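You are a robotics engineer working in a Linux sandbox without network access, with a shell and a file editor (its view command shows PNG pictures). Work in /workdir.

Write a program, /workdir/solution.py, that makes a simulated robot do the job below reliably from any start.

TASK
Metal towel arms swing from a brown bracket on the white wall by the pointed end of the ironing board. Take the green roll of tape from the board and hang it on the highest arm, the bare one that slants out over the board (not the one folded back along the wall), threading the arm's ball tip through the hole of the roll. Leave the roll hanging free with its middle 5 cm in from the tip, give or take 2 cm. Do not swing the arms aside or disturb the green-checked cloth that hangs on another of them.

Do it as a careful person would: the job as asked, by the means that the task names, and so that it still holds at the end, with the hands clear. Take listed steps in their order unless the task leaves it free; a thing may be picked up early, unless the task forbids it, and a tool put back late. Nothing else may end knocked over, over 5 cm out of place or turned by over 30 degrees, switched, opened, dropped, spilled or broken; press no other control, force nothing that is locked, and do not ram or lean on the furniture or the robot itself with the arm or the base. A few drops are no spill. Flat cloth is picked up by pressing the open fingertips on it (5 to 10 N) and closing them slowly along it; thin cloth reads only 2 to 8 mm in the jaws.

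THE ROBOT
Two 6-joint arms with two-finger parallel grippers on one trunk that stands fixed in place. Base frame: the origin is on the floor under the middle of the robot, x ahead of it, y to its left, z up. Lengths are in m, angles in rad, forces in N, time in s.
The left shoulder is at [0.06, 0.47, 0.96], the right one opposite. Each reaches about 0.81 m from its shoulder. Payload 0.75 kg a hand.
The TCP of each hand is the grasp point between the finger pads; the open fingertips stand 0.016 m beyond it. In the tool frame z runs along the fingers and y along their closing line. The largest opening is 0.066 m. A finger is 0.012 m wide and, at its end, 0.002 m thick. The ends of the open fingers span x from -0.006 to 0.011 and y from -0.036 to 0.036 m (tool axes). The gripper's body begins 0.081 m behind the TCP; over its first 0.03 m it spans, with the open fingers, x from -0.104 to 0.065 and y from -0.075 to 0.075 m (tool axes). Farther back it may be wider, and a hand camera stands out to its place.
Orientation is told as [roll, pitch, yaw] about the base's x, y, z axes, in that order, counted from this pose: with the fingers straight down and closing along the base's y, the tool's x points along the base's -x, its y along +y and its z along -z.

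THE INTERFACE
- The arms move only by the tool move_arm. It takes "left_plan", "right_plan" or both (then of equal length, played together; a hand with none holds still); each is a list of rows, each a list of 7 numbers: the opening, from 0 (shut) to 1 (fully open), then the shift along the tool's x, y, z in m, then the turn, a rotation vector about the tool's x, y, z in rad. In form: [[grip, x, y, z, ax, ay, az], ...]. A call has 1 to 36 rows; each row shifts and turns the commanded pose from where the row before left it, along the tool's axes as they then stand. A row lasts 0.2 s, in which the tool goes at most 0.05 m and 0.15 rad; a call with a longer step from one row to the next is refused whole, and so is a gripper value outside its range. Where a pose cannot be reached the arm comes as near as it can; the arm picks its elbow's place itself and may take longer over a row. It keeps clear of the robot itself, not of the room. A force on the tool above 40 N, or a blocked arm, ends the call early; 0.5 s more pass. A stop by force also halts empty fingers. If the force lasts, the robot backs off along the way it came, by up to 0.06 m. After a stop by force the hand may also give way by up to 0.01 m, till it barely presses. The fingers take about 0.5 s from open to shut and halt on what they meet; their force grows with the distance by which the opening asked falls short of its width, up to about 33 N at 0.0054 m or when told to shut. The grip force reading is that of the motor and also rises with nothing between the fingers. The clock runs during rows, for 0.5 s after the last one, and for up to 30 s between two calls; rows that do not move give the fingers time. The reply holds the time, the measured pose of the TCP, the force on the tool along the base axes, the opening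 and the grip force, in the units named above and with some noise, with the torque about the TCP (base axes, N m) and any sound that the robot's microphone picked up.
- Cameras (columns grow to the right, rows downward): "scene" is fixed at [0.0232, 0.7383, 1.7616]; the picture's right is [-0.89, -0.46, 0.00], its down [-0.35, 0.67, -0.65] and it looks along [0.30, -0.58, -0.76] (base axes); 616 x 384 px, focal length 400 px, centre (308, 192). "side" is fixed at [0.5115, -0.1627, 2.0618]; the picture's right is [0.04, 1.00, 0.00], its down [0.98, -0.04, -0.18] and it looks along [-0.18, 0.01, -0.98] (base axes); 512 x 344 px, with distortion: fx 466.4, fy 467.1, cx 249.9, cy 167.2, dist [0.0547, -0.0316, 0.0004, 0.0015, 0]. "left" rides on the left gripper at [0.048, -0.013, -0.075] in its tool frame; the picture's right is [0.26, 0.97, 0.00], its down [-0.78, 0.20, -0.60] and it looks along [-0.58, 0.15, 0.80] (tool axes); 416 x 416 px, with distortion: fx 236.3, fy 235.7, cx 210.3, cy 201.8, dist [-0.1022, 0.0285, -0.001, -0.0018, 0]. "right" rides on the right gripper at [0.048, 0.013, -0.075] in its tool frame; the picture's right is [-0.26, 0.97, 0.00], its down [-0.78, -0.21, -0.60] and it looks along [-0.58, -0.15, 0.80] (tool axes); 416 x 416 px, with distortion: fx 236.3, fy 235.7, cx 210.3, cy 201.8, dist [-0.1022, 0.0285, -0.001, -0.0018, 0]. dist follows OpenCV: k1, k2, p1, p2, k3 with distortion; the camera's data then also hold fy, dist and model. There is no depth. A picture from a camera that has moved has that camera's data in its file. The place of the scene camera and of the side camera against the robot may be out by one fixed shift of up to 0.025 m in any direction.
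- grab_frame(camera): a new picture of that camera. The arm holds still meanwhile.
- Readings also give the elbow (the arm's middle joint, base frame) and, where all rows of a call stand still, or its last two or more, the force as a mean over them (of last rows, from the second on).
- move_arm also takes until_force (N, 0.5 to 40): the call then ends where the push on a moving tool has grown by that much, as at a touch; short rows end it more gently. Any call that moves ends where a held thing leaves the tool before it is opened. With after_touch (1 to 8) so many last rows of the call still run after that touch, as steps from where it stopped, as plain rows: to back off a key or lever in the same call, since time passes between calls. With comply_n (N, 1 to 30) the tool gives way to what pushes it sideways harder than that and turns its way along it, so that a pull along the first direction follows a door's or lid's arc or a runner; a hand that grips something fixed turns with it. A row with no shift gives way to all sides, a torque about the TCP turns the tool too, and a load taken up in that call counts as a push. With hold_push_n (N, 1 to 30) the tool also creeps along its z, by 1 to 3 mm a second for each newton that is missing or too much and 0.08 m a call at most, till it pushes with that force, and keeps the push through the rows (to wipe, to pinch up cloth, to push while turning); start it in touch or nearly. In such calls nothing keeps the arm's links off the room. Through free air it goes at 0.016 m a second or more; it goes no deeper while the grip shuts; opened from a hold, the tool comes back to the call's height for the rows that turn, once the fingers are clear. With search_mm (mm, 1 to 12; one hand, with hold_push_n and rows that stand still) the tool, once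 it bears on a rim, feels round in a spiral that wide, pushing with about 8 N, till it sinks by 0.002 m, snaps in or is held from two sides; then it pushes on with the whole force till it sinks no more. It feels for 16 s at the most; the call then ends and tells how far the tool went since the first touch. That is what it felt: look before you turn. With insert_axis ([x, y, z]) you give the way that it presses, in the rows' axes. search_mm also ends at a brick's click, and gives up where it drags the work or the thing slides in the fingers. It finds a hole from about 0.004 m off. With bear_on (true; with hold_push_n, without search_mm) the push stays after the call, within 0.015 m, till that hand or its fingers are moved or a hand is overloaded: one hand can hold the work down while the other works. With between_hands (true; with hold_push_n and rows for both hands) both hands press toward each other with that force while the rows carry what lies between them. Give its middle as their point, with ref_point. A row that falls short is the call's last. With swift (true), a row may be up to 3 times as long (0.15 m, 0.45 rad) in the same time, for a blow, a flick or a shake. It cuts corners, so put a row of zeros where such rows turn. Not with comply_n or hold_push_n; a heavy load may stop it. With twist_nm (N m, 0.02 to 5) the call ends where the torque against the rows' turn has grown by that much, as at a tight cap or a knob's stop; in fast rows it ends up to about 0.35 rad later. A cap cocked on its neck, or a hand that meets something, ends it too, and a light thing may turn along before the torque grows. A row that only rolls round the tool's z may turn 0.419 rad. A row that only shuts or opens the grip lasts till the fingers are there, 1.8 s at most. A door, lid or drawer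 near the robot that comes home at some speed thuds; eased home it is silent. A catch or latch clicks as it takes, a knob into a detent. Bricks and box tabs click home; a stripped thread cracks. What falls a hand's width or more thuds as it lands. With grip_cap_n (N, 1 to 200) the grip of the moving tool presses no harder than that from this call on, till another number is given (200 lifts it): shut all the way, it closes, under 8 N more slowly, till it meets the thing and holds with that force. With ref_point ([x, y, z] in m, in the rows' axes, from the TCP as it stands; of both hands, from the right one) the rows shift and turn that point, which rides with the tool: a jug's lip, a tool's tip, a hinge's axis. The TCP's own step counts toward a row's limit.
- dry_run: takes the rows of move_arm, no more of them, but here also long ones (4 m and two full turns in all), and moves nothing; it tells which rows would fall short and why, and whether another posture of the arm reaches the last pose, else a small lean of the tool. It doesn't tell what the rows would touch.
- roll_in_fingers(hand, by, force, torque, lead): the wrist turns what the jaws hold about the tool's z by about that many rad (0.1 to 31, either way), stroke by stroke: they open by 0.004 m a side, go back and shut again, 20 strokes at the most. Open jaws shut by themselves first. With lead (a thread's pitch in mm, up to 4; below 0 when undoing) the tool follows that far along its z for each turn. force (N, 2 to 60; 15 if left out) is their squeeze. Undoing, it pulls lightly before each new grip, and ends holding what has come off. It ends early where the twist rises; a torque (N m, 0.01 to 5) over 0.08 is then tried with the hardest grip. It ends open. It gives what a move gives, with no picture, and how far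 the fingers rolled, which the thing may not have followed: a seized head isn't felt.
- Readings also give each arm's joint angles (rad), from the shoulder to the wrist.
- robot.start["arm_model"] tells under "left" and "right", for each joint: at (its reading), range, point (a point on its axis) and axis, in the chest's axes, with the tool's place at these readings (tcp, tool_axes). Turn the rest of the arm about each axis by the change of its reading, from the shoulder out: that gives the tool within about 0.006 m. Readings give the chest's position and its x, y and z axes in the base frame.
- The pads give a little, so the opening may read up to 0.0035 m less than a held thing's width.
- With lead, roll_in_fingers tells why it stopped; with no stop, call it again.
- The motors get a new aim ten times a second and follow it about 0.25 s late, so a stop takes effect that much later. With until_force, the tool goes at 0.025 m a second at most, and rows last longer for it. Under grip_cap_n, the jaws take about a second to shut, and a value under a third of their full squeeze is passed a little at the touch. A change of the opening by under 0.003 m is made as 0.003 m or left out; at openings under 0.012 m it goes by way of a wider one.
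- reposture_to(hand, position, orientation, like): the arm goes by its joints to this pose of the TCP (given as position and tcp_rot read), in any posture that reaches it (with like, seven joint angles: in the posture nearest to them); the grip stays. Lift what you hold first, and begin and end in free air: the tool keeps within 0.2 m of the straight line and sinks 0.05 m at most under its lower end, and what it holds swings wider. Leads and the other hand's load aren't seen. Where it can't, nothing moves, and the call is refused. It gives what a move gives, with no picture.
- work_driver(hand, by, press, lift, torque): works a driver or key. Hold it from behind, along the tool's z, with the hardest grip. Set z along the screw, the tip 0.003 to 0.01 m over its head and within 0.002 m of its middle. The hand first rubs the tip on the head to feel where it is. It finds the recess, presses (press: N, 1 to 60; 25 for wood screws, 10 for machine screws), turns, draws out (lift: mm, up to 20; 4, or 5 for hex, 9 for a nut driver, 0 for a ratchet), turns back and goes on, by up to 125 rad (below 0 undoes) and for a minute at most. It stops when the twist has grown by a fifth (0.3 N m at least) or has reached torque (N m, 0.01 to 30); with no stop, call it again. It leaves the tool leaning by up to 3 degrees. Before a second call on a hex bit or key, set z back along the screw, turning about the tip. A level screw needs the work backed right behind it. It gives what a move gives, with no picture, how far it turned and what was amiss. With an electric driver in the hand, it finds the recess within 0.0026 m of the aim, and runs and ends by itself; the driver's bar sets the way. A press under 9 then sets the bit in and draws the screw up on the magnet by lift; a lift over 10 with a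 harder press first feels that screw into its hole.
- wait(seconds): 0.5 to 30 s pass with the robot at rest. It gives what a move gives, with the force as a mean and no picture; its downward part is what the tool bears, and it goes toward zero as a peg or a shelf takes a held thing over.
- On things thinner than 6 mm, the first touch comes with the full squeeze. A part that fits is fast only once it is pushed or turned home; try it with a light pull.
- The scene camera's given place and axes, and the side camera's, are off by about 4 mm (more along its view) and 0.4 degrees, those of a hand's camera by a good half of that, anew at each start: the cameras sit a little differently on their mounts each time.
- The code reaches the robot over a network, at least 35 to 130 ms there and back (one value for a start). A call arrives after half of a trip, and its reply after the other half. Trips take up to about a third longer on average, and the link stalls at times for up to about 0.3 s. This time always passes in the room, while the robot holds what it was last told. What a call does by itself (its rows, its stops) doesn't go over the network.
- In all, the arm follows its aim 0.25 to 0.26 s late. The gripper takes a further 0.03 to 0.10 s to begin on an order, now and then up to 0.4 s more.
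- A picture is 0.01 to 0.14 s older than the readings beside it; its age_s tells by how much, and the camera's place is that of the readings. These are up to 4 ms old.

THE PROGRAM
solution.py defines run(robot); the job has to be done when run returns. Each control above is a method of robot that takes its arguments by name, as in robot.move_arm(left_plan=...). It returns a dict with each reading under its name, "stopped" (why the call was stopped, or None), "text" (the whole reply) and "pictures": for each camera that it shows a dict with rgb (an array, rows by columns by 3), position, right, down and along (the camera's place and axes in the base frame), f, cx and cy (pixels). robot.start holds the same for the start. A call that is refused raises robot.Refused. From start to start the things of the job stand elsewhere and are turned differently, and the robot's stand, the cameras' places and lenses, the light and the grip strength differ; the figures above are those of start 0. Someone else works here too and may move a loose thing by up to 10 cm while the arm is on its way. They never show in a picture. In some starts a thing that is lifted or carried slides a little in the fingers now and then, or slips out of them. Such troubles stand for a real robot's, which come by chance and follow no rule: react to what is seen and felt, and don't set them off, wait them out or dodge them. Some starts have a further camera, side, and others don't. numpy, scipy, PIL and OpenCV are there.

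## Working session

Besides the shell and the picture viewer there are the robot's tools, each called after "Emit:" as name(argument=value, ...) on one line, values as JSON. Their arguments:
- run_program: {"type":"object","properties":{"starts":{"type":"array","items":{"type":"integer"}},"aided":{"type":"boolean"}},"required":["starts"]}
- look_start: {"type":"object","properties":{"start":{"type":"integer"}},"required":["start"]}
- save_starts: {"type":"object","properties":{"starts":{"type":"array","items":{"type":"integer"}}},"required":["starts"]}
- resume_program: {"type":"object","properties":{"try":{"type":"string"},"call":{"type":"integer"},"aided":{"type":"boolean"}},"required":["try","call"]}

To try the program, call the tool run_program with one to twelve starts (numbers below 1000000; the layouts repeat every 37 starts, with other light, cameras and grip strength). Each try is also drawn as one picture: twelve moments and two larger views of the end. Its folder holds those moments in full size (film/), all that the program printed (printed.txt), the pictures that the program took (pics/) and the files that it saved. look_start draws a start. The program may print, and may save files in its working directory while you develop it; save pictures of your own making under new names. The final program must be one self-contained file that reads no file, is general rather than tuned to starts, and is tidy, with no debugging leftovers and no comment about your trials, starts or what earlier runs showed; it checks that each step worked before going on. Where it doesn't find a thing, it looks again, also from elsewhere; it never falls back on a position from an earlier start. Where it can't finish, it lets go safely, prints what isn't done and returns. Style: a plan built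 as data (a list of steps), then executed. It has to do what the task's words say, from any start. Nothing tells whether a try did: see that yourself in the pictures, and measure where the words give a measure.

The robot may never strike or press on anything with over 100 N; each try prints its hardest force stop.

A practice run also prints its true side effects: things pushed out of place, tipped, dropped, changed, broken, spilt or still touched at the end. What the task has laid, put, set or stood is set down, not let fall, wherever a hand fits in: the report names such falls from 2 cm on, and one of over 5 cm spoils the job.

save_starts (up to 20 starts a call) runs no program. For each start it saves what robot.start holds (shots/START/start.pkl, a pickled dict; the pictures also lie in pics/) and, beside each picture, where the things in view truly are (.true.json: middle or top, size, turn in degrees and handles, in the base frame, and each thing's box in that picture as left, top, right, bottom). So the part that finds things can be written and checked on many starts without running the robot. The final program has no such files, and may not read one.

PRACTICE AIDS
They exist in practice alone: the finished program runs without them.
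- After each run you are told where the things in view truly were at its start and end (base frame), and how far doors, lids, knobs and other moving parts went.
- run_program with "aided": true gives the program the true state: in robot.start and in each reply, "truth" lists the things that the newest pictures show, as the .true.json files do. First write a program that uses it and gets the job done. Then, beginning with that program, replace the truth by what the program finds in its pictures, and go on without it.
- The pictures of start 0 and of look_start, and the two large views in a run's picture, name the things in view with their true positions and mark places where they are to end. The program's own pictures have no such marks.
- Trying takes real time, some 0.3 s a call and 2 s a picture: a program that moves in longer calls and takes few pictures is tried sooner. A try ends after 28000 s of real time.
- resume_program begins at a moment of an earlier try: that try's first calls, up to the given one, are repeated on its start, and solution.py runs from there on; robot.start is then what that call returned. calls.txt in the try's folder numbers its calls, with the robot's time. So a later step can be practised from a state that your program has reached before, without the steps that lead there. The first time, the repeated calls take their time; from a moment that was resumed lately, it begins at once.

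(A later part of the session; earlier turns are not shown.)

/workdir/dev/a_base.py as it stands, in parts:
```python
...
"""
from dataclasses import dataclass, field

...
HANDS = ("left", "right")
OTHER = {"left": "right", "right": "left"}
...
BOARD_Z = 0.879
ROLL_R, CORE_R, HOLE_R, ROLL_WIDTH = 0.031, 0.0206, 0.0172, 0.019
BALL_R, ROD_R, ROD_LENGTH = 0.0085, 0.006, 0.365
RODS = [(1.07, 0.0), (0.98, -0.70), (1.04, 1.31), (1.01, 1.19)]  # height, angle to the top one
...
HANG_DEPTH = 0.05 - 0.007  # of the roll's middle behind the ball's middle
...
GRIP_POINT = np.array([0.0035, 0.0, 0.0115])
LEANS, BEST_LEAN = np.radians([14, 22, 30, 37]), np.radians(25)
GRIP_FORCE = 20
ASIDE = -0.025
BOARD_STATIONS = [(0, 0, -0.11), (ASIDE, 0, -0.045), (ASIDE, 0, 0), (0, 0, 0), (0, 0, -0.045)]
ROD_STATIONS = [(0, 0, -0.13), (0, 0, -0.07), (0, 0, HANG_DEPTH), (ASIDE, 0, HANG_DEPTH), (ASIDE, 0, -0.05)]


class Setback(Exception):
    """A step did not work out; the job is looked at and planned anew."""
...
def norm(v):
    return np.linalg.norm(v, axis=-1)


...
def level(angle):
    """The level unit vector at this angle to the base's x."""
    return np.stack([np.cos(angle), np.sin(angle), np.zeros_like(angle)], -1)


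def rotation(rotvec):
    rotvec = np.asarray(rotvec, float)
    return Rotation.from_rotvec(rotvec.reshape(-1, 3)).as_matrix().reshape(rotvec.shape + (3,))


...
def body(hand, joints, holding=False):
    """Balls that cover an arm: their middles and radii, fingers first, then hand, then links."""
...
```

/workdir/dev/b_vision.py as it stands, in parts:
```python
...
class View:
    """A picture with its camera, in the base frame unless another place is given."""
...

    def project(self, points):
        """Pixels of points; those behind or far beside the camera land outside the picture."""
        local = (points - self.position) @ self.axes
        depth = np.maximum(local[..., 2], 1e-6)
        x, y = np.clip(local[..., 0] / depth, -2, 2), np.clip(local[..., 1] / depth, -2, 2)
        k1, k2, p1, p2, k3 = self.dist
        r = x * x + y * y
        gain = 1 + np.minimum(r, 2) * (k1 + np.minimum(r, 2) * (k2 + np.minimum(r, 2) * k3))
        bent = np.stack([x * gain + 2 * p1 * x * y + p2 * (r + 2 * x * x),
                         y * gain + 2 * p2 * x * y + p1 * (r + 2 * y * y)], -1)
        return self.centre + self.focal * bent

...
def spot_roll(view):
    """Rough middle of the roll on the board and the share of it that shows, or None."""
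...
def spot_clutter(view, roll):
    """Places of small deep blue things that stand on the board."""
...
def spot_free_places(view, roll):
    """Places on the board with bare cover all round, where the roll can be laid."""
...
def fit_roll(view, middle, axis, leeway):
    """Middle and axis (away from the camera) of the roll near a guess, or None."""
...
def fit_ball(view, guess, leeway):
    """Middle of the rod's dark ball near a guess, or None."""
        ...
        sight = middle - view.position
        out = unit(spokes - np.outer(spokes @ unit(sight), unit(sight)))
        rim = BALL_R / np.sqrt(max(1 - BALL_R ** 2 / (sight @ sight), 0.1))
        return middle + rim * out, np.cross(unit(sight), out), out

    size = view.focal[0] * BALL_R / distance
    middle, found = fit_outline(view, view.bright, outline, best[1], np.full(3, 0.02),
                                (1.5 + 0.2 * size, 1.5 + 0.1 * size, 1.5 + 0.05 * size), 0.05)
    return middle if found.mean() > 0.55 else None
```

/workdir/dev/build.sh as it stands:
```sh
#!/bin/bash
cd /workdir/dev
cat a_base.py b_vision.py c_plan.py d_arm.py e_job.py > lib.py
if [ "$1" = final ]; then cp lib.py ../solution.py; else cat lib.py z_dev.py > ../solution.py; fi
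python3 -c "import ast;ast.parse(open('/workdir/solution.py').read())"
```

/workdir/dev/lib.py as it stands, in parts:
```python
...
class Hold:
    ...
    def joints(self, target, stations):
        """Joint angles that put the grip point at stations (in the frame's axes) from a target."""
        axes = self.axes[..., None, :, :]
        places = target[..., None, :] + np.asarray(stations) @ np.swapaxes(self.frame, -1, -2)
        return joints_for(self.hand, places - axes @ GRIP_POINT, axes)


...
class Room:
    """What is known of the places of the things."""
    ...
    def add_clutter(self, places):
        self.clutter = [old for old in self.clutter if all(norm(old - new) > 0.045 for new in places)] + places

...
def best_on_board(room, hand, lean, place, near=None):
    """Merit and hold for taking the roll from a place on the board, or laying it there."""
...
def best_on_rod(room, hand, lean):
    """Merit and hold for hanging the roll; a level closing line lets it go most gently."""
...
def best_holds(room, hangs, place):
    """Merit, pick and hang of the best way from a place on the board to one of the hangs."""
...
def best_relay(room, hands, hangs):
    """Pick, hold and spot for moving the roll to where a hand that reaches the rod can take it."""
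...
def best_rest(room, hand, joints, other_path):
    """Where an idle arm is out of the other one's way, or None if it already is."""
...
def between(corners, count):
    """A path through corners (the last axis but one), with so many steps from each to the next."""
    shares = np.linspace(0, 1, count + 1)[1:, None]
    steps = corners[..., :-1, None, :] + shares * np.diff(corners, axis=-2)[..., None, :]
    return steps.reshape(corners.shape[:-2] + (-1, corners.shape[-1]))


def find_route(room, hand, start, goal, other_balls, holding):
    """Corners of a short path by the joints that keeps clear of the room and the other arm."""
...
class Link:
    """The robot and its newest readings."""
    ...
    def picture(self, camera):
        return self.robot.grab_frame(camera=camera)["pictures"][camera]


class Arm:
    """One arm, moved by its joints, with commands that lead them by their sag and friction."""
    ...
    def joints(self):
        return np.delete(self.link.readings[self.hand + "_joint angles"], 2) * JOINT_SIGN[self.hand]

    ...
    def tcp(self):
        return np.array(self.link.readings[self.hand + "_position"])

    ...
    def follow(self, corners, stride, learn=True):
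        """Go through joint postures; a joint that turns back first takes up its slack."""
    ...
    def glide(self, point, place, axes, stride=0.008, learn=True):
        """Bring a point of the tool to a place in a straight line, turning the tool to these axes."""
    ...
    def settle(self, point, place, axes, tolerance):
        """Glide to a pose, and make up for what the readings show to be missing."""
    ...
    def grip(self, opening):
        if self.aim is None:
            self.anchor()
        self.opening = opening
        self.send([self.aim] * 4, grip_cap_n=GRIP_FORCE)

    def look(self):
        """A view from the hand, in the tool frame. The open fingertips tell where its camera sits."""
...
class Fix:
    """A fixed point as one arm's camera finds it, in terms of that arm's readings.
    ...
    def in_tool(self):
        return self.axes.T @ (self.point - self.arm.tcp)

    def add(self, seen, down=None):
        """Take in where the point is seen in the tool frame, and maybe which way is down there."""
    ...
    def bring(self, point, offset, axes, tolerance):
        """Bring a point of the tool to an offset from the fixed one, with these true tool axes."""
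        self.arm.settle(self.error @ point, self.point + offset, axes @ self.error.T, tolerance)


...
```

View /workdir/v.png

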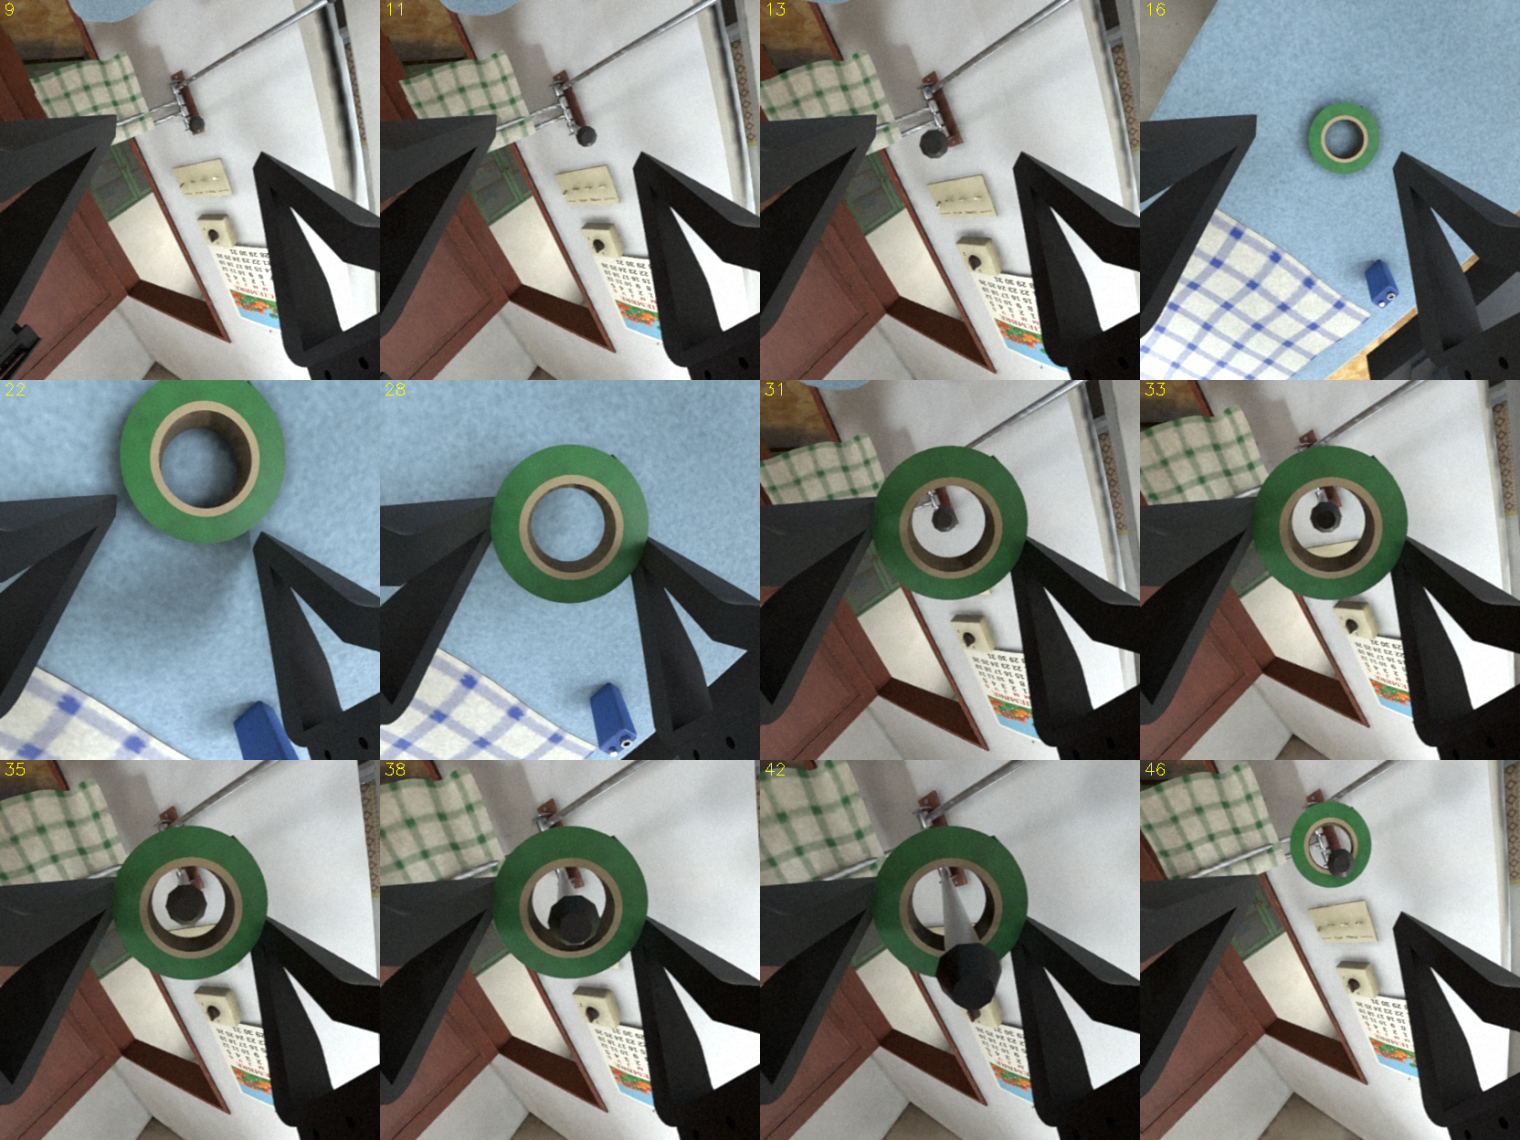

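```bash
cd /workdir/dev; python3 - <<'E'
s=open('b_vision.py').read()
s=s.replace('''    def project(self, points):''','''    def carried(self, tcp, axes):
        """A view in the tool frame, put into the base frame."""
        view = copy(self)
        view.position, view.axes = tcp + axes @ self.position, axes @ self.axes
        return view

    def project(self, points):''')
s=s.replace("    return middle if found.mean() > 0.55 else None","    return middle if found.mean() > 0.55 and norm(middle - guess) < 1.2 * leeway else None")
open('b_vision.py','w').write(s)
s=open('a_base.py').read()
s=s.replace("from dataclasses","from copy import copy\nfrom dataclasses")
s=s.replace("GRIP_FORCE = 20\n","GRIP_FORCE = 20\nROUNDS = 10\nLOOKOUT = (-0.7, 1.6, 0.0, 2.0, 0.0)  # joints after the first: the hand high over its own base\nLOOKOUT_SWINGS = [(\"left\", 0.0), (\"right\", 0.0), (\"left\", -0.7), (\"right\", 0.7), (\"left\", 0.5), (\"right\", -0.5)]\n")
open('a_base.py','w').write(s)
E
cat > e_job.py <<'E'
# ---------------------------------------------------------------- the steps

class Job:
    """The steps of the job and what they have found out."""

    def __init__(self, robot):
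        self.link = Link(robot)
        self.arms = {hand: Arm(self.link, hand) for hand in HANDS}
        self.cameras = [name for name in robot.start["pictures"] if name not in HANDS]
        self.room = Room()
        self.hang = None  # the hold in which the ball was sighted
        self.tip = None  # the fix of the ball in that hold
        self.taken = None  # the hold in which the roll left the board, and from where
        self.held = None  # middle and axis of the gripped roll in the tool frame
        self.way_out = None  # an arm at close work, and the pose to which it can draw back
        self.threaded = False  # the roll may be on the rod
        self.hanging = None  # where it was seen to hang, from the ball
        self.done = False

    @property
    def free_hands(self):
        """An arm that stands below the board's top is left where it is."""
        return [hand for hand, arm in self.arms.items() if arm.tcp[2] > BOARD_Z - 0.02]

    def travel(self, hand, goal):
        arm, other = self.arms[hand], self.arms[OTHER[hand]]
        self.way_out = None
        arm.follow(find_route(self.room, hand, arm.joints, goal, body(other.hand, other.joints), arm.holding), 0.025)

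    def survey(self):
        """Find the rack and the roll, moving the hands to lookouts while one is not in sight."""
        lookouts = [(hand, np.r_[swing, LOOKOUT]) for hand, swing in LOOKOUT_SWINGS if hand in self.free_hands]
        while not self.look_round(least_score=1.25 + 0.035 * len(lookouts)):
            if not lookouts:
                raise Setback("the rack or the roll is nowhere in sight")
            self.travel(*lookouts.pop(0))

    def look_round(self, least_score):
        room = self.room
        fixed = [View(self.link.picture(name)) for name in self.cameras]
        by_hand = [arm.look().carried(arm.tcp, arm.axes) for arm in self.arms.values()]
        for views, least in ((fixed, least_score), (by_hand, 1.5)):
            if room.hinge is None:
                score, hinge, heading = max(map(spot_rack, views), key=lambda fit: fit[0])
                if score > least:
                    room.hinge, room.heading = np.r_[hinge, RODS[0][0]], heading
        sightings = []
        for view in fixed + by_hand:
            spotted = spot_roll(view)
            if spotted:
                doubt = 0.025 if view in fixed else 0.1 * norm(spotted[0] - view.position)
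                sightings.append((doubt + 0.05 * max(0.95 - spotted[1], 0), view, spotted[0]))
        if not sightings:
            return False
        sightings.sort(key=lambda sighting: -sighting[0])
        room.roll = sightings[-1][2]
        for _, view, roll in sightings:
            room.add_clutter([place + (room.roll - roll)[:2] for place in spot_clutter(view, roll)])
        room.free_spots = max((spot_free_places(view, roll) for _, view, roll in sightings), key=len)
        return room.hinge is not None

    def make_way(self, hand, path):
        """Draw the other arm back if it is near this one's path."""
        idle = self.arms[OTHER[hand]]
        rest = best_rest(self.room, idle.hand, idle.joints, between(np.vstack([self.arms[hand].joints, *path]), 5))
        if rest is not None and idle.hand in self.free_hands:
            self.travel(idle.hand, rest)

    def sight_tip(self, hang):
        """Measure the ball with the empty hand, in the posture in which the roll will meet it."""
        side = level(self.room.heading + np.pi / 2)
        for aside in (0.03 * side, 0.03 * Z - 0.02 * side, 0.05 * side + 0.02 * Z):
            self.travel(hang.hand, hang.joints(self.room.ball + aside, ROD_STATIONS)[0])
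            tip = self.close_in_on_ball(hang, side)
            if tip:
                self.room.hinge = self.room.hinge + tip.point - self.room.ball
                self.hang, self.tip = hang, tip
                return
        self.room.hinge = self.hang = None
        raise Setback("there is no ball where the rack was seen")

    def close_in_on_ball(self, hang, side):
        arm, inward = self.arms[hang.hand], hang.frame[:, 2]
        tip = Fix(arm, self.room.ball)
        for leeway, next_place in ((0.06, 0.02 * side - 0.10 * inward), (0.02, 0.015 * side - 0.06 * inward),
                                   (0.015, -0.035 * inward), (0.01, -0.08 * inward)):
            ball = fit_ball(arm.look(), tip.in_tool(), leeway)
            if ball is not None:
                tip.add(ball)
            elif len(tip.sightings) < 3:
                return None
            tip.bring(GRIP_POINT, next_place, hang.axes, 0.008)
        return tip

    def look_down(self, hold):
        """From over the roll, find it anew; turn the hand another way if this one no longer suits."""
        arm, room = self.arms[hold.hand], self.room
        for _ in range(3):
            self.travel(hold.hand, hold.joints(room.roll, BOARD_STATIONS)[0])
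            view, fix = arm.look(), Fix(arm, room.roll)
            spotted = spot_roll(view.carried(arm.tcp, arm.axes))
            if spotted:
                fix.point = spotted[0]
            roll = fit_roll(view, fix.in_tool(), fix.axes.T @ -Z, 0.02)
            if roll is None:
                break
            fix.add(*roll)
            moved, room.roll = norm(fix.point - room.roll), fix.point
            room.add_clutter(spot_clutter(view.carried(arm.tcp, fix.axes), room.roll))
            best_merit, best = best_on_board(room, hold.hand, hold.lean, room.roll, arm.joints)
            merit = room.merit(hold.hand, hold.joints(room.roll, BOARD_STATIONS), at_board=True)
            if best_merit == -np.inf:
                raise Setback("the roll cannot be gripped like this where it lies")
            if moved < 0.04 and merit > best_merit - 0.3:
                return hold, fix
            hold = best
        raise Setback("the roll does not lie where it was seen")

    def grasp(self, hold, fix, lying):
        """Come down beside the roll, slide the fingers onto its widest part, and shut them."""
        arm, axis = self.arms[hold.hand], hold.frame[:, 2]
        for station, tolerance in zip(BOARD_STATIONS[1:4], (0.008, 0.002, 0.002)):
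            offset = hold.frame @ station
            for _ in range(4):
                fix.bring(GRIP_POINT, offset, hold.axes, 0.7 * tolerance)
                roll = fit_roll(arm.look(), fix.in_tool(), fix.axes.T @ axis, 0.012)
                if roll is None or norm(roll[0] - fix.in_tool()) > 0.015:
                    raise Setback("the roll has moved")
                fix.add(roll[0], roll[1] if lying else None)
                if norm(fix.offset(GRIP_POINT) - offset) < tolerance:
                    break
            if norm(fix.offset(GRIP_POINT) - offset) > tolerance + 0.003:
                raise Setback("the fingers do not get round the roll")
        self.held = roll
        arm.grip(0)
        if not arm.holding:
            raise Setback("the fingers missed the roll")

    def pick(self, hold):
        arm = self.arms[hold.hand]
        hold, fix = self.look_down(hold)
        self.way_out = arm, arm.tcp, arm.axes
        self.taken = hold, fix.point
        self.grasp(hold, fix, lying=True)
        fix.bring(GRIP_POINT, hold.frame @ BOARD_STATIONS[4], hold.axes, 0.01)
        self.check_held(arm, arm.look())

    def check_held(self, arm, view):
        """Measure how the roll sits in the fingers."""
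        held = fit_roll(view, *self.held, 0.015)
        if held is None or not arm.holding:
            raise Setback("the roll is not in the fingers")
        self.held = held

    def squared(self, hold):
        """Tool axes that make up for most of the roll's tilt in the fingers."""
        tilt = np.cross(hold.axes @ self.held[1], hold.frame[:, 2])
        return rotation(tilt * max(1 - 0.08 / (norm(tilt) + 1e-9), 0)) @ hold.axes

    def lay_down(self, hold, spot):
        """Lower the roll until the board takes it, and leave it there."""
        arm = self.arms[hold.hand]
        self.travel(hold.hand, hold.joints(spot, BOARD_STATIONS)[4])
        self.way_out = arm, arm.tcp + 0.06 * Z, arm.axes
        axes = self.squared(hold)
        arm.settle(self.held[0], spot + 0.012 * Z, axes, 0.004)
        for _ in range(7):
            place = arm.tcp + arm.axes @ self.held[0]
            arm.glide(self.held[0], place - 0.006 * Z, axes, stride=0.003, learn=False)
            if (arm.tcp + arm.axes @ self.held[0])[2] > place[2] - 0.002:
                break
        else:
            raise Setback("the board does not take the roll")
        self.let_go(hold, [(ASIDE, 0, -0.004), (0, 0, -0.1)])

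    def let_go(self, hold, shifts):
        """Open the fingers and slide them off the roll."""
        arm = self.arms[hold.hand]
        arm.grip(1)
        for shift in shifts:
            arm.glide(np.zeros(3), arm.tcp + hold.frame @ shift, arm.axes)
        self.way_out = None

    def steer_roll(self, hang, offset, tolerance):
        """Bring the roll's middle to an offset from the ball. Tells whether the ball was seen."""
        arm, seen = self.arms[hang.hand], False
        for _ in range(4):
            self.tip.bring(self.held[0], offset, self.squared(hang), 0.7 * tolerance)
            view = arm.look()
            self.check_held(arm, view)
            ball = None if self.threaded else fit_ball(view, self.tip.in_tool(), 0.012)
            if ball is not None:
                self.tip.add(ball)
                seen = True
            if norm(self.tip.offset(self.held[0]) - offset) < tolerance:
                break
        if norm(self.tip.offset(self.held[0]) - offset) > tolerance + 0.003:
            raise Setback("the roll does not get in line with the rod")
        return seen

    def offer(self, hang):
        """Carry the roll to the rod and line its hole up with the ball."""
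        arm, inward = self.arms[hang.hand], hang.frame[:, 2]
        self.travel(hang.hand, hang.joints(self.room.ball, ROD_STATIONS)[1])
        self.way_out = arm, arm.tcp, arm.axes
        self.check_held(arm, arm.look())
        seen = [self.steer_roll(hang, depth * inward, tolerance) for depth, tolerance in ((-0.05, 0.006), (-0.028, 0.003))]
        if not any(seen):
            self.hang = None
            raise Setback("the ball does not show through the hole")

    def thread(self, hang):
        inward = hang.frame[:, 2]
        self.steer_roll(hang, 0 * inward, 0.003)
        self.threaded = True
        for depth in (HANG_DEPTH / 2, HANG_DEPTH):
            self.steer_roll(hang, depth * inward, 0.004)

    def release(self, hang):
        """Lower the roll onto the rod and draw the hand back."""
        self.steer_roll(hang, HANG_DEPTH * hang.frame[:, 2] - (HOLE_R - ROD_R - 0.002) * Z, 0.003)
        self.let_go(hang, np.diff(ROD_STATIONS[2:], axis=0))

    def inspect(self, hang):
        """With the hand clear, see that the roll hangs, and how far in."""
        arm, tip, inward = self.arms[hang.hand], self.tip, hang.frame[:, 2]
        self.hanging = None
        for station in (ROD_STATIONS[4], ROD_STATIONS[1]):
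            tip.bring(GRIP_POINT, hang.frame @ station, hang.axes, 0.01)
            view = arm.look()
            for depth in (HANG_DEPTH, 0.01, 0.085):
                guess = tip.in_tool() + tip.axes.T @ (depth * inward - (HOLE_R - ROD_R) * Z)
                roll = fit_roll(view, guess, tip.axes.T @ inward, 0.02)
                if roll is not None:
                    self.hanging = tip.offset(roll[0])
                    if abs(self.hanging @ inward - HANG_DEPTH) > 0.013:
                        raise Setback("the roll hangs too far from its place")
                    tip.bring(GRIP_POINT, hang.frame @ ROD_STATIONS[0], hang.axes, 0.02)
                    self.done = True
                    return
        self.threaded = False
        raise Setback("the roll does not hang on the rod")

    def take_again(self, hang):
        """Grip the roll where it hangs and lift it off the rod, to shift it."""
        arm, inward = self.arms[hang.hand], hang.frame[:, 2]
        fix = Fix(arm, self.tip.point + self.hanging)
        fix.error, depth, self.hanging = self.tip.error, self.hanging @ inward, None
        self.way_out = arm, arm.tcp, arm.axes
        self.grasp(hang, fix, lying=False)
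        for depth in (depth, HANG_DEPTH):
            self.steer_roll(hang, depth * inward, 0.004)

    def make_safe(self):
        """After a setback: draw back from close work, and lay a roll still held on the board."""
        for arm in self.arms.values():
            if arm.opening == 0 and not arm.holding:
                arm.grip(1)
        if self.way_out:
            (arm, tcp, axes), self.way_out = self.way_out, None
            arm.glide(np.zeros(3), tcp, axes)
        if any(arm.holding for arm in self.arms.values()):
            self.threaded = False
            self.lay_down(*self.taken)


# ---------------------------------------------------------------- the plan

def make_plan(job):
    """The steps, each as words, action and arguments, that lead on from what is known now."""
    room, hang = job.room, job.hang
    if job.threaded and job.hanging is None:
        return [("check the roll", job.inspect, hang)]
    if job.threaded:
        return [("shift the roll", job.take_again, hang),
                ("let the roll hang", job.release, hang),
                ("check the roll", job.inspect, hang)]

    hangs = [best_on_rod(room, hand, lean) for hand in job.free_hands for lean in LEANS]
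    if hang:
        hangs.append((room.merit(hang.hand, hang.joints(room.ball, ROD_STATIONS), at_rod=True) + 0.6, hang))
    hangs = [option for option in hangs if option[0] > -np.inf]
    _, pick, hang = best_holds(room, hangs, room.roll)
    if pick:
        at_rod, at_board = hang.joints(room.ball, ROD_STATIONS), pick.joints(room.roll, BOARD_STATIONS)
        return [("make way", job.make_way, hang.hand, [at_rod[0], at_board, at_rod[1:]]),
                *[("sight the tip", job.sight_tip, hang)] * (hang is not job.hang),
                ("pick up the roll", job.pick, pick),
                ("line the roll up", job.offer, hang),
                ("thread the tip through", job.thread, hang),
                ("let the roll hang", job.release, hang),
                ("check the roll", job.inspect, hang)]

    pick, lay, spot = best_relay(room, job.free_hands, hangs)
    if pick:
        path = [pick.joints(room.roll, BOARD_STATIONS), lay.joints(spot, BOARD_STATIONS)]
        return [("make way", job.make_way, pick.hand, path),
                ("pick up the roll", job.pick, pick),
                ("lay it within the other hand's reach", job.lay_down, lay, spot)]
    raise Setback("no hand can bring the roll to the rod")


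def execute(plan):
    """Do steps in their order, up to the first that does not work. Tells whether all did."""
    for words, action, *arguments in plan:
        try:
            action(*arguments)
        except Setback as setback:
            print(f"Could not {words}: {setback}.")
            return False
    return True


def run(robot):
    job = Job(robot)
    for _ in range(ROUNDS):
        try:
            if not job.threaded:
                job.survey()
            plan = make_plan(job)
        except Setback as setback:
            print(f"Cannot go on: {setback}.")
            break
        if not execute(plan) and not any(execute([("make safe", job.make_safe)]) for _ in range(3)):
            break
        if job.done:
            print(f"The roll hangs {job.hanging @ job.hang.frame[:, 2] + BALL_R:.3f} m in from the tip.")
            return
    print("Not done: the roll does not hang in its place on the top towel arm.")
E
sed -i "s/for _n in ('survey', .*/for _n in ('survey', 'make_way', 'sight_tip', 'pick', 'offer', 'thread', 'release', 'inspect', 'lay_down', 'make_safe', 'take_again'):/" z_dev.py
./build.sh; cd ..; python3 -c "import solution"
```

```text
(no output)
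```

Emit:
run_program(starts=[0,3,7,18,21,27])

```text
start 0: the program ran to its end; ended at 341 s after 203 calls; force stops 1, the hardest at 40 N; side effects: none; picture: runs/006_start0/film.png
truly, at the start (base frame, m): insulating tape middle [0.576, 0.059, 0.889], turned 89.0 degrees; pot cloth middle [0.506, -0.484, 0.952], its own corners [[0.589, -0.403, 0.864], [0.413, -0.532, 0.85], [0.42, -0.562, 0.873], [0.601, -0.428, 0.857]], 14% lying open; top towel arm middle [0.544, -0.265, 1.07], turned to 42.0 degrees (shut 0.0, open 122.0); second towel arm middle [0.525, -0.447, 1.01], turned to 110.0 degrees (shut 0.0, open 122.0); third towel arm middle [0.535, -0.464, 1.04], turned to 117.0 degrees (shut 0.0, open 122.0); lowest towel arm middle [0.641, -0.21, 0.98], turned to 2.0 degrees (shut 0.0, open 122.0); tray cloth middle [0.546, 0.449, 0.88], its own corners [[0.401, 0.627, 0.88], [0.4, 0.285, 0.88], [0.682, 0.276, 0.88], [0.683, 0.618, 0.88]], 100% lying open
truly, at the end (base frame, m): insulating tape middle [0.421, -0.163, 1.059], turned 50.0 degrees; pot cloth middle [0.506, -0.484, 0.952], its own corners [[0.589, -0.403, 0.864], [0.413, -0.532, 0.85], [0.42, -0.562, 0.873], [0.601, -0.428, 0.857]], 14% lying open; top towel arm middle [0.544, -0.266, 1.07], turned to 42.1 degrees (shut 0.0, open 122.0); second towel arm middle [0.525, -0.447, 1.01], turned to 110.0 degrees (shut 0.0, open 122.0); third towel arm middle [0.535, -0.464, 1.04], turned to 117.0 degrees (shut 0.0, open 122.0); block battery middle [0.446, 0.23, 0.904], turned -90.0 degrees; lowest towel arm middle [0.641, -0.21, 0.98], turned to 2.0 degrees (shut 0.0, open 122.0)
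truly, parts that move: top towel arm turns from 0 (shut) to 122 (open) degrees: 42 at the start, 42 to 42.1 on the way, 42.1 at the end; second towel arm turns from 0 (shut) to 122 (open) degrees: 110 at the start, 110 to 110 on the way, 110 at the end; third towel arm turns from 0 (shut) to 122 (open) degrees: 117 at the start, 117 to 117 on the way, 117 at the end; lowest towel arm turns from 0 (shut) to 122 (open) degrees: 2 at the start, 2 to 2 on the way, 2 at the end; pendant lamp switch turns from 50 (shut) to 0 (open) degrees: 50 at the start, 50 to 50 on the way, 50 at the end; wall lamp switch turns from 50 (shut) to 0 (open) degrees: 50 at the start, 50 to 50 on the way, 50 at the end; table lamp switch turns from 50 (shut) to 0 (open) degrees: 50 at the start, 50 to 50 on the way, 50 at the end
Could not let the roll hang: move_arm was stopped: stopped in row 4 (left hand): the force on the tool passed its limit at 40 N (the readings are from after the stop); the commanded pose is now the measured one.
Could not sight the tip: there is no ball where the rack was seen.
Could not thread the tip through: the roll does not get in line with the rod.
The roll hangs 0.051 m in from the tip.

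start 3: the program ran to its end; ended at 236 s after 146 calls; force stops 0; side effects: none; picture: runs/006_start3/film.png
truly, at the start (base frame, m): insulating tape middle [0.428, 0.193, 0.889], turned -139.0 degrees; pot cloth middle [0.506, -0.584, 0.952], its own corners [[0.589, -0.502, 0.864], [0.413, -0.632, 0.85], [0.42, -0.662, 0.873], [0.601, -0.527, 0.857]], 14% lying open; tray cloth middle [0.45, 0.54, 0.88], its own corners [[0.305, 0.718, 0.88], [0.304, 0.376, 0.88], [0.586, 0.368, 0.88], [0.587, 0.709, 0.88]], 100% lying open; block battery middle [0.35, 0.321, 0.904], turned -90.0 degrees; top towel arm middle [0.544, -0.365, 1.07], turned to 42.0 degrees (shut 0.0, open 122.0); ironing board middle [0.45, 0.391, 0.439], turned -90.0 degrees; lowest towel arm middle [0.641, -0.309, 0.98], turned to 2.0 degrees (shut 0.0, open 122.0); second towel arm middle [0.525, -0.547, 1.01], turned to 110.0 degrees (shut 0.0, open 122.0); third towel arm middle [0.535, -0.563, 1.04], turned to 117.0 degrees (shut 0.0, open 122.0)
truly, at the end (base frame, m): insulating tape middle [0.424, -0.264, 1.058], turned -129.0 degrees; pot cloth middle [0.506, -0.584, 0.952], its own corners [[0.589, -0.502, 0.864], [0.413, -0.632, 0.85], [0.42, -0.662, 0.873], [0.601, -0.527, 0.857]], 14% lying open; block battery middle [0.35, 0.321, 0.904], turned -90.0 degrees; top towel arm middle [0.544, -0.365, 1.07], turned to 42.0 degrees (shut 0.0, open 122.0); ironing board middle [0.45, 0.391, 0.439], turned -90.0 degrees; lowest towel arm middle [0.641, -0.309, 0.98], turned to 2.0 degrees (shut 0.0, open 122.0); tray cloth middle [0.45, 0.54, 0.88], its own corners [[0.305, 0.718, 0.88], [0.304, 0.376, 0.88], [0.586, 0.368, 0.88], [0.587, 0.709, 0.88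]], 100% lying open
truly, parts that move: top towel arm turns from 0 (shut) to 122 (open) degrees: 42 at the start, 42 to 42 on the way, 42 at the end; lowest towel arm turns from 0 (shut) to 122 (open) degrees: 2 at the start, 2 to 2 on the way, 2 at the end; second towel arm turns from 0 (shut) to 122 (open) degrees: 110 at the start, 110 to 110 on the way, 110 at the end; third towel arm turns from 0 (shut) to 122 (open) degrees: 117 at the start, 117 to 117 on the way, 117 at the end; pendant lamp switch turns from 50 (shut) to 0 (open) degrees: 50 at the start, 50 to 50 on the way, 50 at the end; wall lamp switch turns from 50 (shut) to 0 (open) degrees: 50 at the start, 50 to 50 on the way, 50 at the end; table lamp switch turns from 50 (shut) to 0 (open) degrees: 50 at the start, 50 to 50 on the way, 50 at the end
Could not sight the tip: there is no ball where the rack was seen.
Could not pick up the roll: move_arm was stopped: stopped in row 9 (left hand): the held thing left the tool; the commanded pose is now the measured one.
Could not pick up the roll: the roll has moved.
The roll hangs 0.054 m in from the tip.

start 7: the program ran to its end; ended at 70 s after 47 calls; force stops 0; side effects: none; picture: runs/006_start7/film.png
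truly, at the start (base frame, m): insulating tape middle [0.556, 0.243, 0.889], turned 64.0 degrees; pot cloth middle [0.228, -0.342, 0.953], its own corners [[0.34, -0.325, 0.85], [0.134, -0.316, 0.837], [0.108, -0.341, 0.881], [0.335, -0.37, 0.877]], 15% lying open; block battery middle [0.491, 0.4, 0.904], turned -135.0 degrees; second towel arm middle [0.268, -0.334, 1.01], turned to 110.1 degrees (shut 0.0, open 122.0); third towel arm middle [0.263, -0.352, 1.04], turned to 116.9 degrees (shut 0.0, open 122.0); top towel arm middle [0.409, -0.219, 1.07], turned to 42.0 degrees (shut 0.0, open 122.0); lowest towel arm middle [0.517, -0.248, 0.98], turned to 2.0 degrees (shut 0.0, open 122.0)
truly, at the end (base frame, m): insulating tape middle [0.395, -0.06, 1.059], turned -173.0 degrees; pot cloth middle [0.228, -0.342, 0.953], its own corners [[0.34, -0.325, 0.85], [0.134, -0.316, 0.837], [0.108, -0.341, 0.881], [0.335, -0.37, 0.877]], 15% lying open; top towel arm middle [0.409, -0.219, 1.07], turned to 42.0 degrees (shut 0.0, open 122.0); block battery middle [0.491, 0.4, 0.904], turned -135.0 degrees; second towel arm middle [0.268, -0.334, 1.01], turned to 110.1 degrees (shut 0.0, open 122.0); lowest towel arm middle [0.517, -0.248, 0.98], turned to 2.0 degrees (shut 0.0, open 122.0); third towel arm middle [0.263, -0.352, 1.04], turned to 116.9 degrees (shut 0.0, open 122.0); ironing board middle [0.611, 0.379, 0.439], turned -135.0 degrees
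truly, parts that move: second towel arm turns from 0 (shut) to 122 (open) degrees: 110.1 at the start, 110.1 to 110.1 on the way, 110.1 at the end; third towel arm turns from 0 (shut) to 122 (open) degrees: 116.9 at the start, 116.9 to 116.9 on the way, 116.9 at the end; top towel arm turns from 0 (shut) to 122 (open) degrees: 42 at the start, 42 to 42 on the way, 42 at the end; lowest towel arm turns from 0 (shut) to 122 (open) degrees: 2 at the start, 2 to 2 on the way, 2 at the end; pendant lamp switch turns from 50 (shut) to 0 (open) degrees: 50 at the start, 50 to 50 on the way, 50 at the end; wall lamp switch turns from 50 (shut) to 0 (open) degrees: 50 at the start, 50 to 50 on the way, 50 at the end; table lamp switch turns from 50 (shut) to 0 (open) degrees: 50 at the start, 50 to 50 on the way, 50 at the end
The roll hangs 0.053 m in from the tip.

start 18: the program ran to its end; ended at 81 s after 52 calls; force stops 0; side effects: none; picture: runs/006_start18/film.png
truly, at the start (base frame, m): insulating tape middle [0.64, 0.206, 0.889], turned -89.0 degrees; pot cloth middle [0.369, -0.417, 0.952], its own corners [[0.486, -0.418, 0.864], [0.269, -0.386, 0.85], [0.253, -0.412, 0.873], [0.476, -0.444, 0.857]], 14% lying open; top towel arm middle [0.551, -0.289, 1.07], turned to 42.0 degrees (shut 0.0, open 122.0); second towel arm middle [0.409, -0.404, 1.01], turned to 110.0 degrees (shut 0.0, open 122.0); third towel arm middle [0.404, -0.424, 1.04], turned to 117.0 degrees (shut 0.0, open 122.0)
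truly, at the end (base frame, m): insulating tape middle [0.538, -0.132, 1.058], turned 4.0 degrees; pot cloth middle [0.369, -0.417, 0.952], its own corners [[0.486, -0.418, 0.864], [0.269, -0.386, 0.85], [0.253, -0.412, 0.873], [0.476, -0.444, 0.857]], 14% lying open; third towel arm middle [0.404, -0.424, 1.04], turned to 117.0 degrees (shut 0.0, open 122.0); second towel arm middle [0.409, -0.404, 1.01], turned to 110.0 degrees (shut 0.0, open 122.0); top towel arm middle [0.551, -0.289, 1.07], turned to 41.9 degrees (shut 0.0, open 122.0); block battery middle [0.641, 0.321, 0.904], turned -135.0 degrees; lowest towel arm middle [0.658, -0.318, 0.98], turned to 2.0 degrees (shut 0.0, open 122.0); pantry lamp switch middle [0.481, -0.554, 1.255], turned to 0.0 degrees (shut 50.0, open 0.0); ironing board middle [0.761, 0.3, 0.439], turned -135.0 degrees; pendant lamp switch middle [0.583, -0.453, 1.245], turned to 50.0 degrees (shut 50.0, open 0.0)
truly, parts that move: top towel arm turns from 0 (shut) to 122 (open) degrees: 42 at the start, 41.9 to 42 on the way, 41.9 at the end; second towel arm turns from 0 (shut) to 122 (open) degrees: 110 at the start, 110 to 110 on the way, 110 at the end; third towel arm turns from 0 (shut) to 122 (open) degrees: 117 at the start, 117 to 117 on the way, 117 at the end; lowest towel arm turns from 0 (shut) to 122 (open) degrees: 2 at the start, 2 to 2 on the way, 2 at the end; pantry lamp switch turns from 50 (shut) to 0 (open) degrees: 0 at the start, 0 to 0 on the way, 0 at the end; wall lamp switch turns from 50 (shut) to 0 (open) degrees: 50 at the start, 50 to 50 on the way, 50 at the end; pendant lamp switch turns from 50 (shut) to 0 (open) degrees: 50 at the start, 50 to 50 on the way, 50 at the end; table lamp switch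 turns from 50 (shut) to 0 (open) degrees: 50 at the start, 50 to 50 on the way, 50 at the end
The roll hangs 0.054 m in from the tip.

start 21: the program ran to its end; ended at 88 s after 59 calls; force stops 0; side effects: none; picture: runs/006_start21/film.png
truly, at the start (base frame, m): insulating tape middle [0.371, 0.099, 0.889], turned -90.0 degrees; pot cloth middle [0.606, -0.484, 0.952], its own corners [[0.689, -0.403, 0.864], [0.513, -0.532, 0.85], [0.52, -0.562, 0.873], [0.701, -0.428, 0.857]], 14% lying open; block battery middle [0.364, 0.23, 0.904], turned -90.0 degrees; top towel arm middle [0.644, -0.265, 1.07], turned to 42.0 degrees (shut 0.0, open 122.0); second towel arm middle [0.625, -0.447, 1.01], turned to 110.0 degrees (shut 0.0, open 122.0); ironing board middle [0.464, 0.3, 0.439], turned -90.0 degrees; third towel arm middle [0.635, -0.464, 1.04], turned to 117.0 degrees (shut 0.0, open 122.0)
truly, at the end (base frame, m): insulating tape middle [0.524, -0.164, 1.059], turned -127.0 degrees; pot cloth middle [0.606, -0.484, 0.952], its own corners [[0.689, -0.403, 0.864], [0.513, -0.532, 0.85], [0.52, -0.562, 0.873], [0.701, -0.428, 0.857]], 14% lying open; block battery middle [0.364, 0.23, 0.904], turned -90.0 degrees; top towel arm middle [0.644, -0.265, 1.07], turned to 41.9 degrees (shut 0.0, open 122.0); tray cloth middle [0.464, 0.449, 0.88], its own corners [[0.319, 0.627, 0.88], [0.318, 0.285, 0.88], [0.6, 0.277, 0.88], [0.601, 0.618, 0.88]], 100% lying open; ironing board middle [0.464, 0.3, 0.439], turned -90.0 degrees; lowest towel arm middle [0.741, -0.21, 0.98], turned to 2.0 degrees (shut 0.0, open 122.0)
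truly, parts that move: top towel arm turns from 0 (shut) to 122 (open) degrees: 42 at the start, 41.9 to 42 on the way, 41.9 at the end; second towel arm turns from 0 (shut) to 122 (open) degrees: 110 at the start, 110 to 110 on the way, 110 at the end; third towel arm turns from 0 (shut) to 122 (open) degrees: 117 at the start, 117 to 117 on the way, 117 at the end; lowest towel arm turns from 0 (shut) to 122 (open) degrees: 2 at the start, 2 to 2 on the way, 2 at the end; pendant lamp switch turns from 50 (shut) to 0 (open) degrees: 50 at the start, 50 to 50 on the way, 50 at the end; wall lamp switch turns from 50 (shut) to 0 (open) degrees: 50 at the start, 50 to 50 on the way, 50 at the end; table lamp switch turns from 50 (shut) to 0 (open) degrees: 50 at the start, 50 to 50 on the way, 50 at the end
Could not pick up the roll: the roll has moved.
The roll hangs 0.055 m in from the tip.

start 27: the program ran to its end; ended at 224 s after 139 calls; force stops 0; side effects: none; picture: runs/006_start27/film.png
truly, at the start (base frame, m): insulating tape middle [0.461, 0.289, 0.889], turned -166.0 degrees; pot cloth middle [0.556, -0.384, 0.952], its own corners [[0.639, -0.302, 0.864], [0.463, -0.432, 0.85], [0.47, -0.462, 0.873], [0.651, -0.327, 0.857]], 14% lying open; block battery middle [0.4, 0.281, 0.904], turned -90.0 degrees; top towel arm middle [0.594, -0.165, 1.07], turned to 42.0 degrees (shut 0.0, open 122.0); second towel arm middle [0.575, -0.347, 1.01], turned to 110.0 degrees (shut 0.0, open 122.0); ironing board middle [0.5, 0.351, 0.439], turned -90.0 degrees; third towel arm middle [0.585, -0.363, 1.04], turned to 117.0 degrees (shut 0.0, open 122.0); lowest towel arm middle [0.691, -0.109, 0.98], turned to 2.0 degrees (shut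 0.0, open 122.0)
truly, at the end (base frame, m): insulating tape middle [0.473, -0.064, 1.059], turned 51.0 degrees; pot cloth middle [0.556, -0.384, 0.952], its own corners [[0.639, -0.302, 0.864], [0.463, -0.432, 0.85], [0.47, -0.462, 0.873], [0.651, -0.327, 0.857]], 14% lying open; block battery middle [0.4, 0.281, 0.904], turned -90.0 degrees; top towel arm middle [0.594, -0.165, 1.07], turned to 42.0 degrees (shut 0.0, open 122.0); second towel arm middle [0.575, -0.347, 1.01], turned to 110.0 degrees (shut 0.0, open 122.0); lowest towel arm middle [0.691, -0.109, 0.98], turned to 2.0 degrees (shut 0.0, open 122.0); third towel arm middle [0.585, -0.363, 1.04], turned to 117.0 degrees (shut 0.0, open 122.0); ironing board middle [0.5, 0.351, 0.439], turned -90.0 degrees
truly, parts that move: top towel arm turns from 0 (shut) to 122 (open) degrees: 42 at the start, 42 to 42 on the way, 42 at the end; second towel arm turns from 0 (shut) to 122 (open) degrees: 110 at the start, 110 to 110 on the way, 110 at the end; third towel arm turns from 0 (shut) to 122 (open) degrees: 117 at the start, 117 to 117 on the way, 117 at the end; lowest towel arm turns from 0 (shut) to 122 (open) degrees: 2 at the start, 2 to 2 on the way, 2 at the end; pendant lamp switch turns from 50 (shut) to 0 (open) degrees: 50 at the start, 50 to 50 on the way, 50 at the end; wall lamp switch turns from 50 (shut) to 0 (open) degrees: 50 at the start, 50 to 50 on the way, 50 at the end; table lamp switch turns from 50 (shut) to 0 (open) degrees: 50 at the start, 50 to 50 on the way, 50 at the end
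Could not line the roll up: the ball does not show through the hole.
Could not line the roll up: the ball does not show through the hole.
The roll hangs 0.052 m in from the tip.
```

```bash
cd /workdir; cat > dev/tr.sh <<'E'
#!/bin/bash
# tr.sh run before after : context round setbacks
grep -B${2:-12} -A${3:-0} SETBACK /workdir/runs/$1/trace.txt | sed -e 's/array(//g; s/])/]/g; s/  */ /g; s/\[ /[/g' | grep -v ' pic ' | cut -c1-150
E
chmod +x dev/tr.sh; grep STEP runs/006_start0/trace.txt; dev/tr.sh 006_start0 26 0
```

```text
STEP survey #0
STEP make_way #4
STEP sight_tip #6 left lean 30 x [-0.12, -0.13, -0.98]
STEP pick #17 left lean 30 x [0.92, -0.38, 0.0]
STEP offer #33 left lean 30 x [-0.12, -0.13, -0.98]
STEP thread #41 left lean 30 x [-0.12, -0.13, -0.98]
STEP release #47 left lean 30 x [-0.12, -0.13, -0.98]
STEP make_safe #48
STEP lay_down #50 left lean 30 x [0.92, -0.38, 0.0]
STEP survey #60
STEP make_way #64
STEP sight_tip #64 left lean 37 x [-0.67, -0.74, 0.0]
STEP make_safe #77
STEP survey #77
STEP make_way #81
STEP sight_tip #81 left lean 37 x [-0.22, -0.26, -0.94]
STEP pick #90 left lean 37 x [0.38, -0.92, 0.0]
STEP offer #104 left lean 37 x [-0.22, -0.26, -0.94]
STEP thread #110 left lean 37 x [-0.22, -0.26, -0.94]
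STEP make_safe #125
STEP lay_down #126 left lean 37 x [0.38, -0.92, 0.0]
STEP survey #134
STEP make_way #138
STEP sight_tip #138 left lean 37 x [-0.64, -0.77, 0.0]
STEP pick #153 left lean 37 x [0.97, -0.26, 0.0]
STEP offer #178 left lean 37 x [-0.64, -0.77, 0.0]
STEP thread #188 left lean 37 x [-0.64, -0.77, 0.0]
STEP release #194 left lean 37 x [-0.64, -0.77, 0.0]
STEP inspect #200 left lean 37 x [-0.64, -0.77, 0.0]
 roll ([-0.5, 0.3, 1.4], 'd', [-0.2, 0.1, 0.4], 'tilt', [-0.1, 0.2, -0.1])
 #37 t67 l n2 err [-0.9 -0.3 0.5] q [-2 -1 2 7 -1 -10] way [1 1 -1 -1 1 1] F22
 roll ([-0.5, 0.3, 1.4], 'd', [0., -0., -0.], 'tilt', [0.2, -0.1, 0.1])
 ball ([-24.1, 0.4, 45.9], 'd', [0.1, -0.2, -0.4])
 fix [388.9 -134.4 1069.4] w [1.5 -0.8 1.5]
 #39 t68 l n2 err [0.1 1.9 1.1] q [1 -7 8 0 -1 -3] way [1 1 -1 -1 1 1] F24
 #40 t70 l n1 err [-0.1 -0.1 0.2] q [-1 2 -6 -5 8 3] way [-1 1 -1 -1 1 1] F25
 roll ([-0.5, 0.3, 1.3], 'd', [-0., -0., -0.], 'tilt', [0. , -0.1, 0. ])
 ball ([-13.7, 0.1, 26.7], 'd', [0.1, 0.1, -0.1])
 fix [388.8 -134.4 1069.5] w [1.6 -0.9 1.6]
STEP thread #41 left lean 30 x [-0.12, -0.13, -0.98]
 #42 t72 l n2 err [-0.7 0.9 -0. ] q [1 -3 1 -10 5 7] way [1 1 -1 -1 1 1] F29
 roll ([-0.5, 0.3, 1.4], 'd', [-0., 0., 0.], 'tilt', [-0. , -0.1, -0. ])
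 ball ([-1.4, -0.8, 3.5], 'd', [-0. , -0.4, 1.3])
 fix [389.2 -135.5 1068.9] w [1.8 -0.6 1.9]
 #44 t74 l n2 err [0.4 1.1 0.1] q [2 -2 0 -6 5 5] way [1 1 -1 -1 1 1] F33
 roll ([-0.5, 0.3, 1.4], 'd', [-0., 0., 0.], 'tilt', [-0.1, 0.2, -0. ])
 #46 t76 l n2 err [-0.3 -0.5 -0.2] q [0 8 -17 -9 12 7] way [1 1 -1 -1 1 1] F37
 roll ([-0.5, 0.2, 1.4], 'd', [-0., -0., 0.], 'tilt', [0. , 0.1, 0. ])
STEP release #47 left lean 30 x [-0.12, -0.13, -0.98]
 #48 move_arm STOP stopped in row 4 (left hand): the force on the tool passed its limit at 40 N (the readings are from after the stop); the commanded 
SETBACK move_arm was stopped: stopped in row 4 (left hand): the force on the tool passed its limit at 40 N (the readings are from after the stop); the
--
 room ([389.3, -134.5, 1069.2], np.float64(138.0)) [577.5 53.4 888.5] [[435.8, 213.2]]
STEP make_way #64
STEP sight_tip #64 left lean 37 x [-0.67, -0.74, 0.0]
 #66 t119 l n4 err [1. -1.6 1.6] q [2 4 -10 7 -1 -8] way [-1 -1 1 -1 -1 -1] F19
 ball ([-137.1, 18.1, 131.4], 'd', [-34.6, 16.4, 47.1])
 fix [432. -174.4 1052.9] w [0. -0. -0.]
 #68 t123 l n7 err [-1.5 -1. -0.6] q [-1 2 -3 11 0 -4] way [1 1 -1 1 -1 -1] F18
 ball None
 #70 t127 l n4 err [1.3 -1.9 -2.1] q [-2 7 -7 -1 -8 3] way [1 -1 1 1 1 -1] F18
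 ball ([-63.7, 35.6, 128.1], 'd', [-3. , 7.7, 13.5])
 fix [394.8 -147.1 1061.4] w [0. 0. -0.]
 #72 t130 l n5 err [-2.3 -1. -0.3] q [-4 1 0 0 2 3] way [-1 1 -1 -1 -1 1] F17
 ball None
 #74 t133 l n4 err [-0.7 0.2 0.7] q [0 -3 0 6 -2 -13] way [-1 -1 1 -1 -1 1] F17
 ball ([-127.7, 34. , 86.4], 'd', [-8. , 13.7, 12.2])
 fix [399.3 -145. 1055.4] w [-0. 0. 0.]
 #76 t136 l n5 err [1.5 0.2 -2. ] q [1 0 -2 7 -14 -2] way [1 1 -1 1 1 -1] F16
 ball None
SETBACK there is no ball where the rack was seen
--
 #111 t197 l n3 err [-0.2 0.1 -0.8] q [-2 -1 6 12 -4 -11] way [1 1 -1 -1 1 1] F30
 roll ([-0.7, 0.2, 0.6], 'd', [-0. , -0. , -0.1], 'tilt', [0. , -0.7, 0. ])
 ball ([-4.3, 0.9, 8.1], 'd', [-3.6, 0.8, 6.3])
 fix [394.9 -139.9 1067.9] w [1.3 -0.1 2.9]
 #113 t198 l n1 err [0.3 1.9 -0.2] q [3 -4 5 -7 5 9] way [1 1 -1 -1 1 1] F32
 #114 t199 l n1 err [0.6 -1.5 3. ] q [1 5 -14 -5 1 3] way [-1 1 -1 1 -1 -1] F32
 #115 t200 l n1 err [0.7 -0.6 -2.4] q [1 5 -1 -1 -2 -2] way [-1 -1 1 1 -1 -1] F35
 #116 t202 l n1 err [0.2 0.2 -3.8] q [-1 5 0 7 6 -2] way [-1 -1 1 1 1 1] F18
 roll ([-0.7, 0.2, 0.6], 'd', [0., -0., 0.], 'tilt', [-0., 0., -0.])
 ball None
 #118 t203 l n1 err [-0.8 0.5 -3.3] q [-1 3 0 0 10 5] way [-1 -1 1 -1 -1 1] F14
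 #119 t204 l n1 err [-0.7 0.1 0.2] q [-2 0 -1 6 5 -2] way [-1 -1 1 -1 -1 -1] F7
 roll ([-0.7, 0.2, 0.6], 'd', [0., -0., -0.], 'tilt', [0.1, -0.1, 0. ])
 ball ([2.4, -0.3, -3.4], 'd', [3.4, -1.2, -5. ])
 fix [389.6 -136.8 1068.6] w [1.6 -0.1 3.2]
 #121 t206 l n1 err [-0.2 -1.3 4.6] q [-1 1 -11 0 0 9] way [-1 -1 1 1 -1 -1] F29
 #122 t207 l n1 err [-0.6 -1.2 1.8] q [-1 -1 1 0 -9 -2] way [-1 -1 1 1 -1 -1] F34
 #123 t208 l n1 err [0.1 -1.2 1.3] q [-1 3 -6 3 -2 -7] way [-1 1 -1 1 1 1] F5
 #124 t209 l n1 err [-2.2 0.7 0.5] q [-3 -4 3 1 7 2] way [-1 -1 1 -1 1 1] F34
 roll ([-0.7, 0.2, 0.7], 'd', [-0. , 0. , 0.1], 'tilt', [-0.1, 0.3, -0.1])
 ball ([-5.6, 2.2, 8.3], 'd', [-4. , 1.1, 5.5])
 fix [395.4 -140.4 1068.1] w [1.6 0.2 3.2]
SETBACK the roll does not get in line with the rod
```

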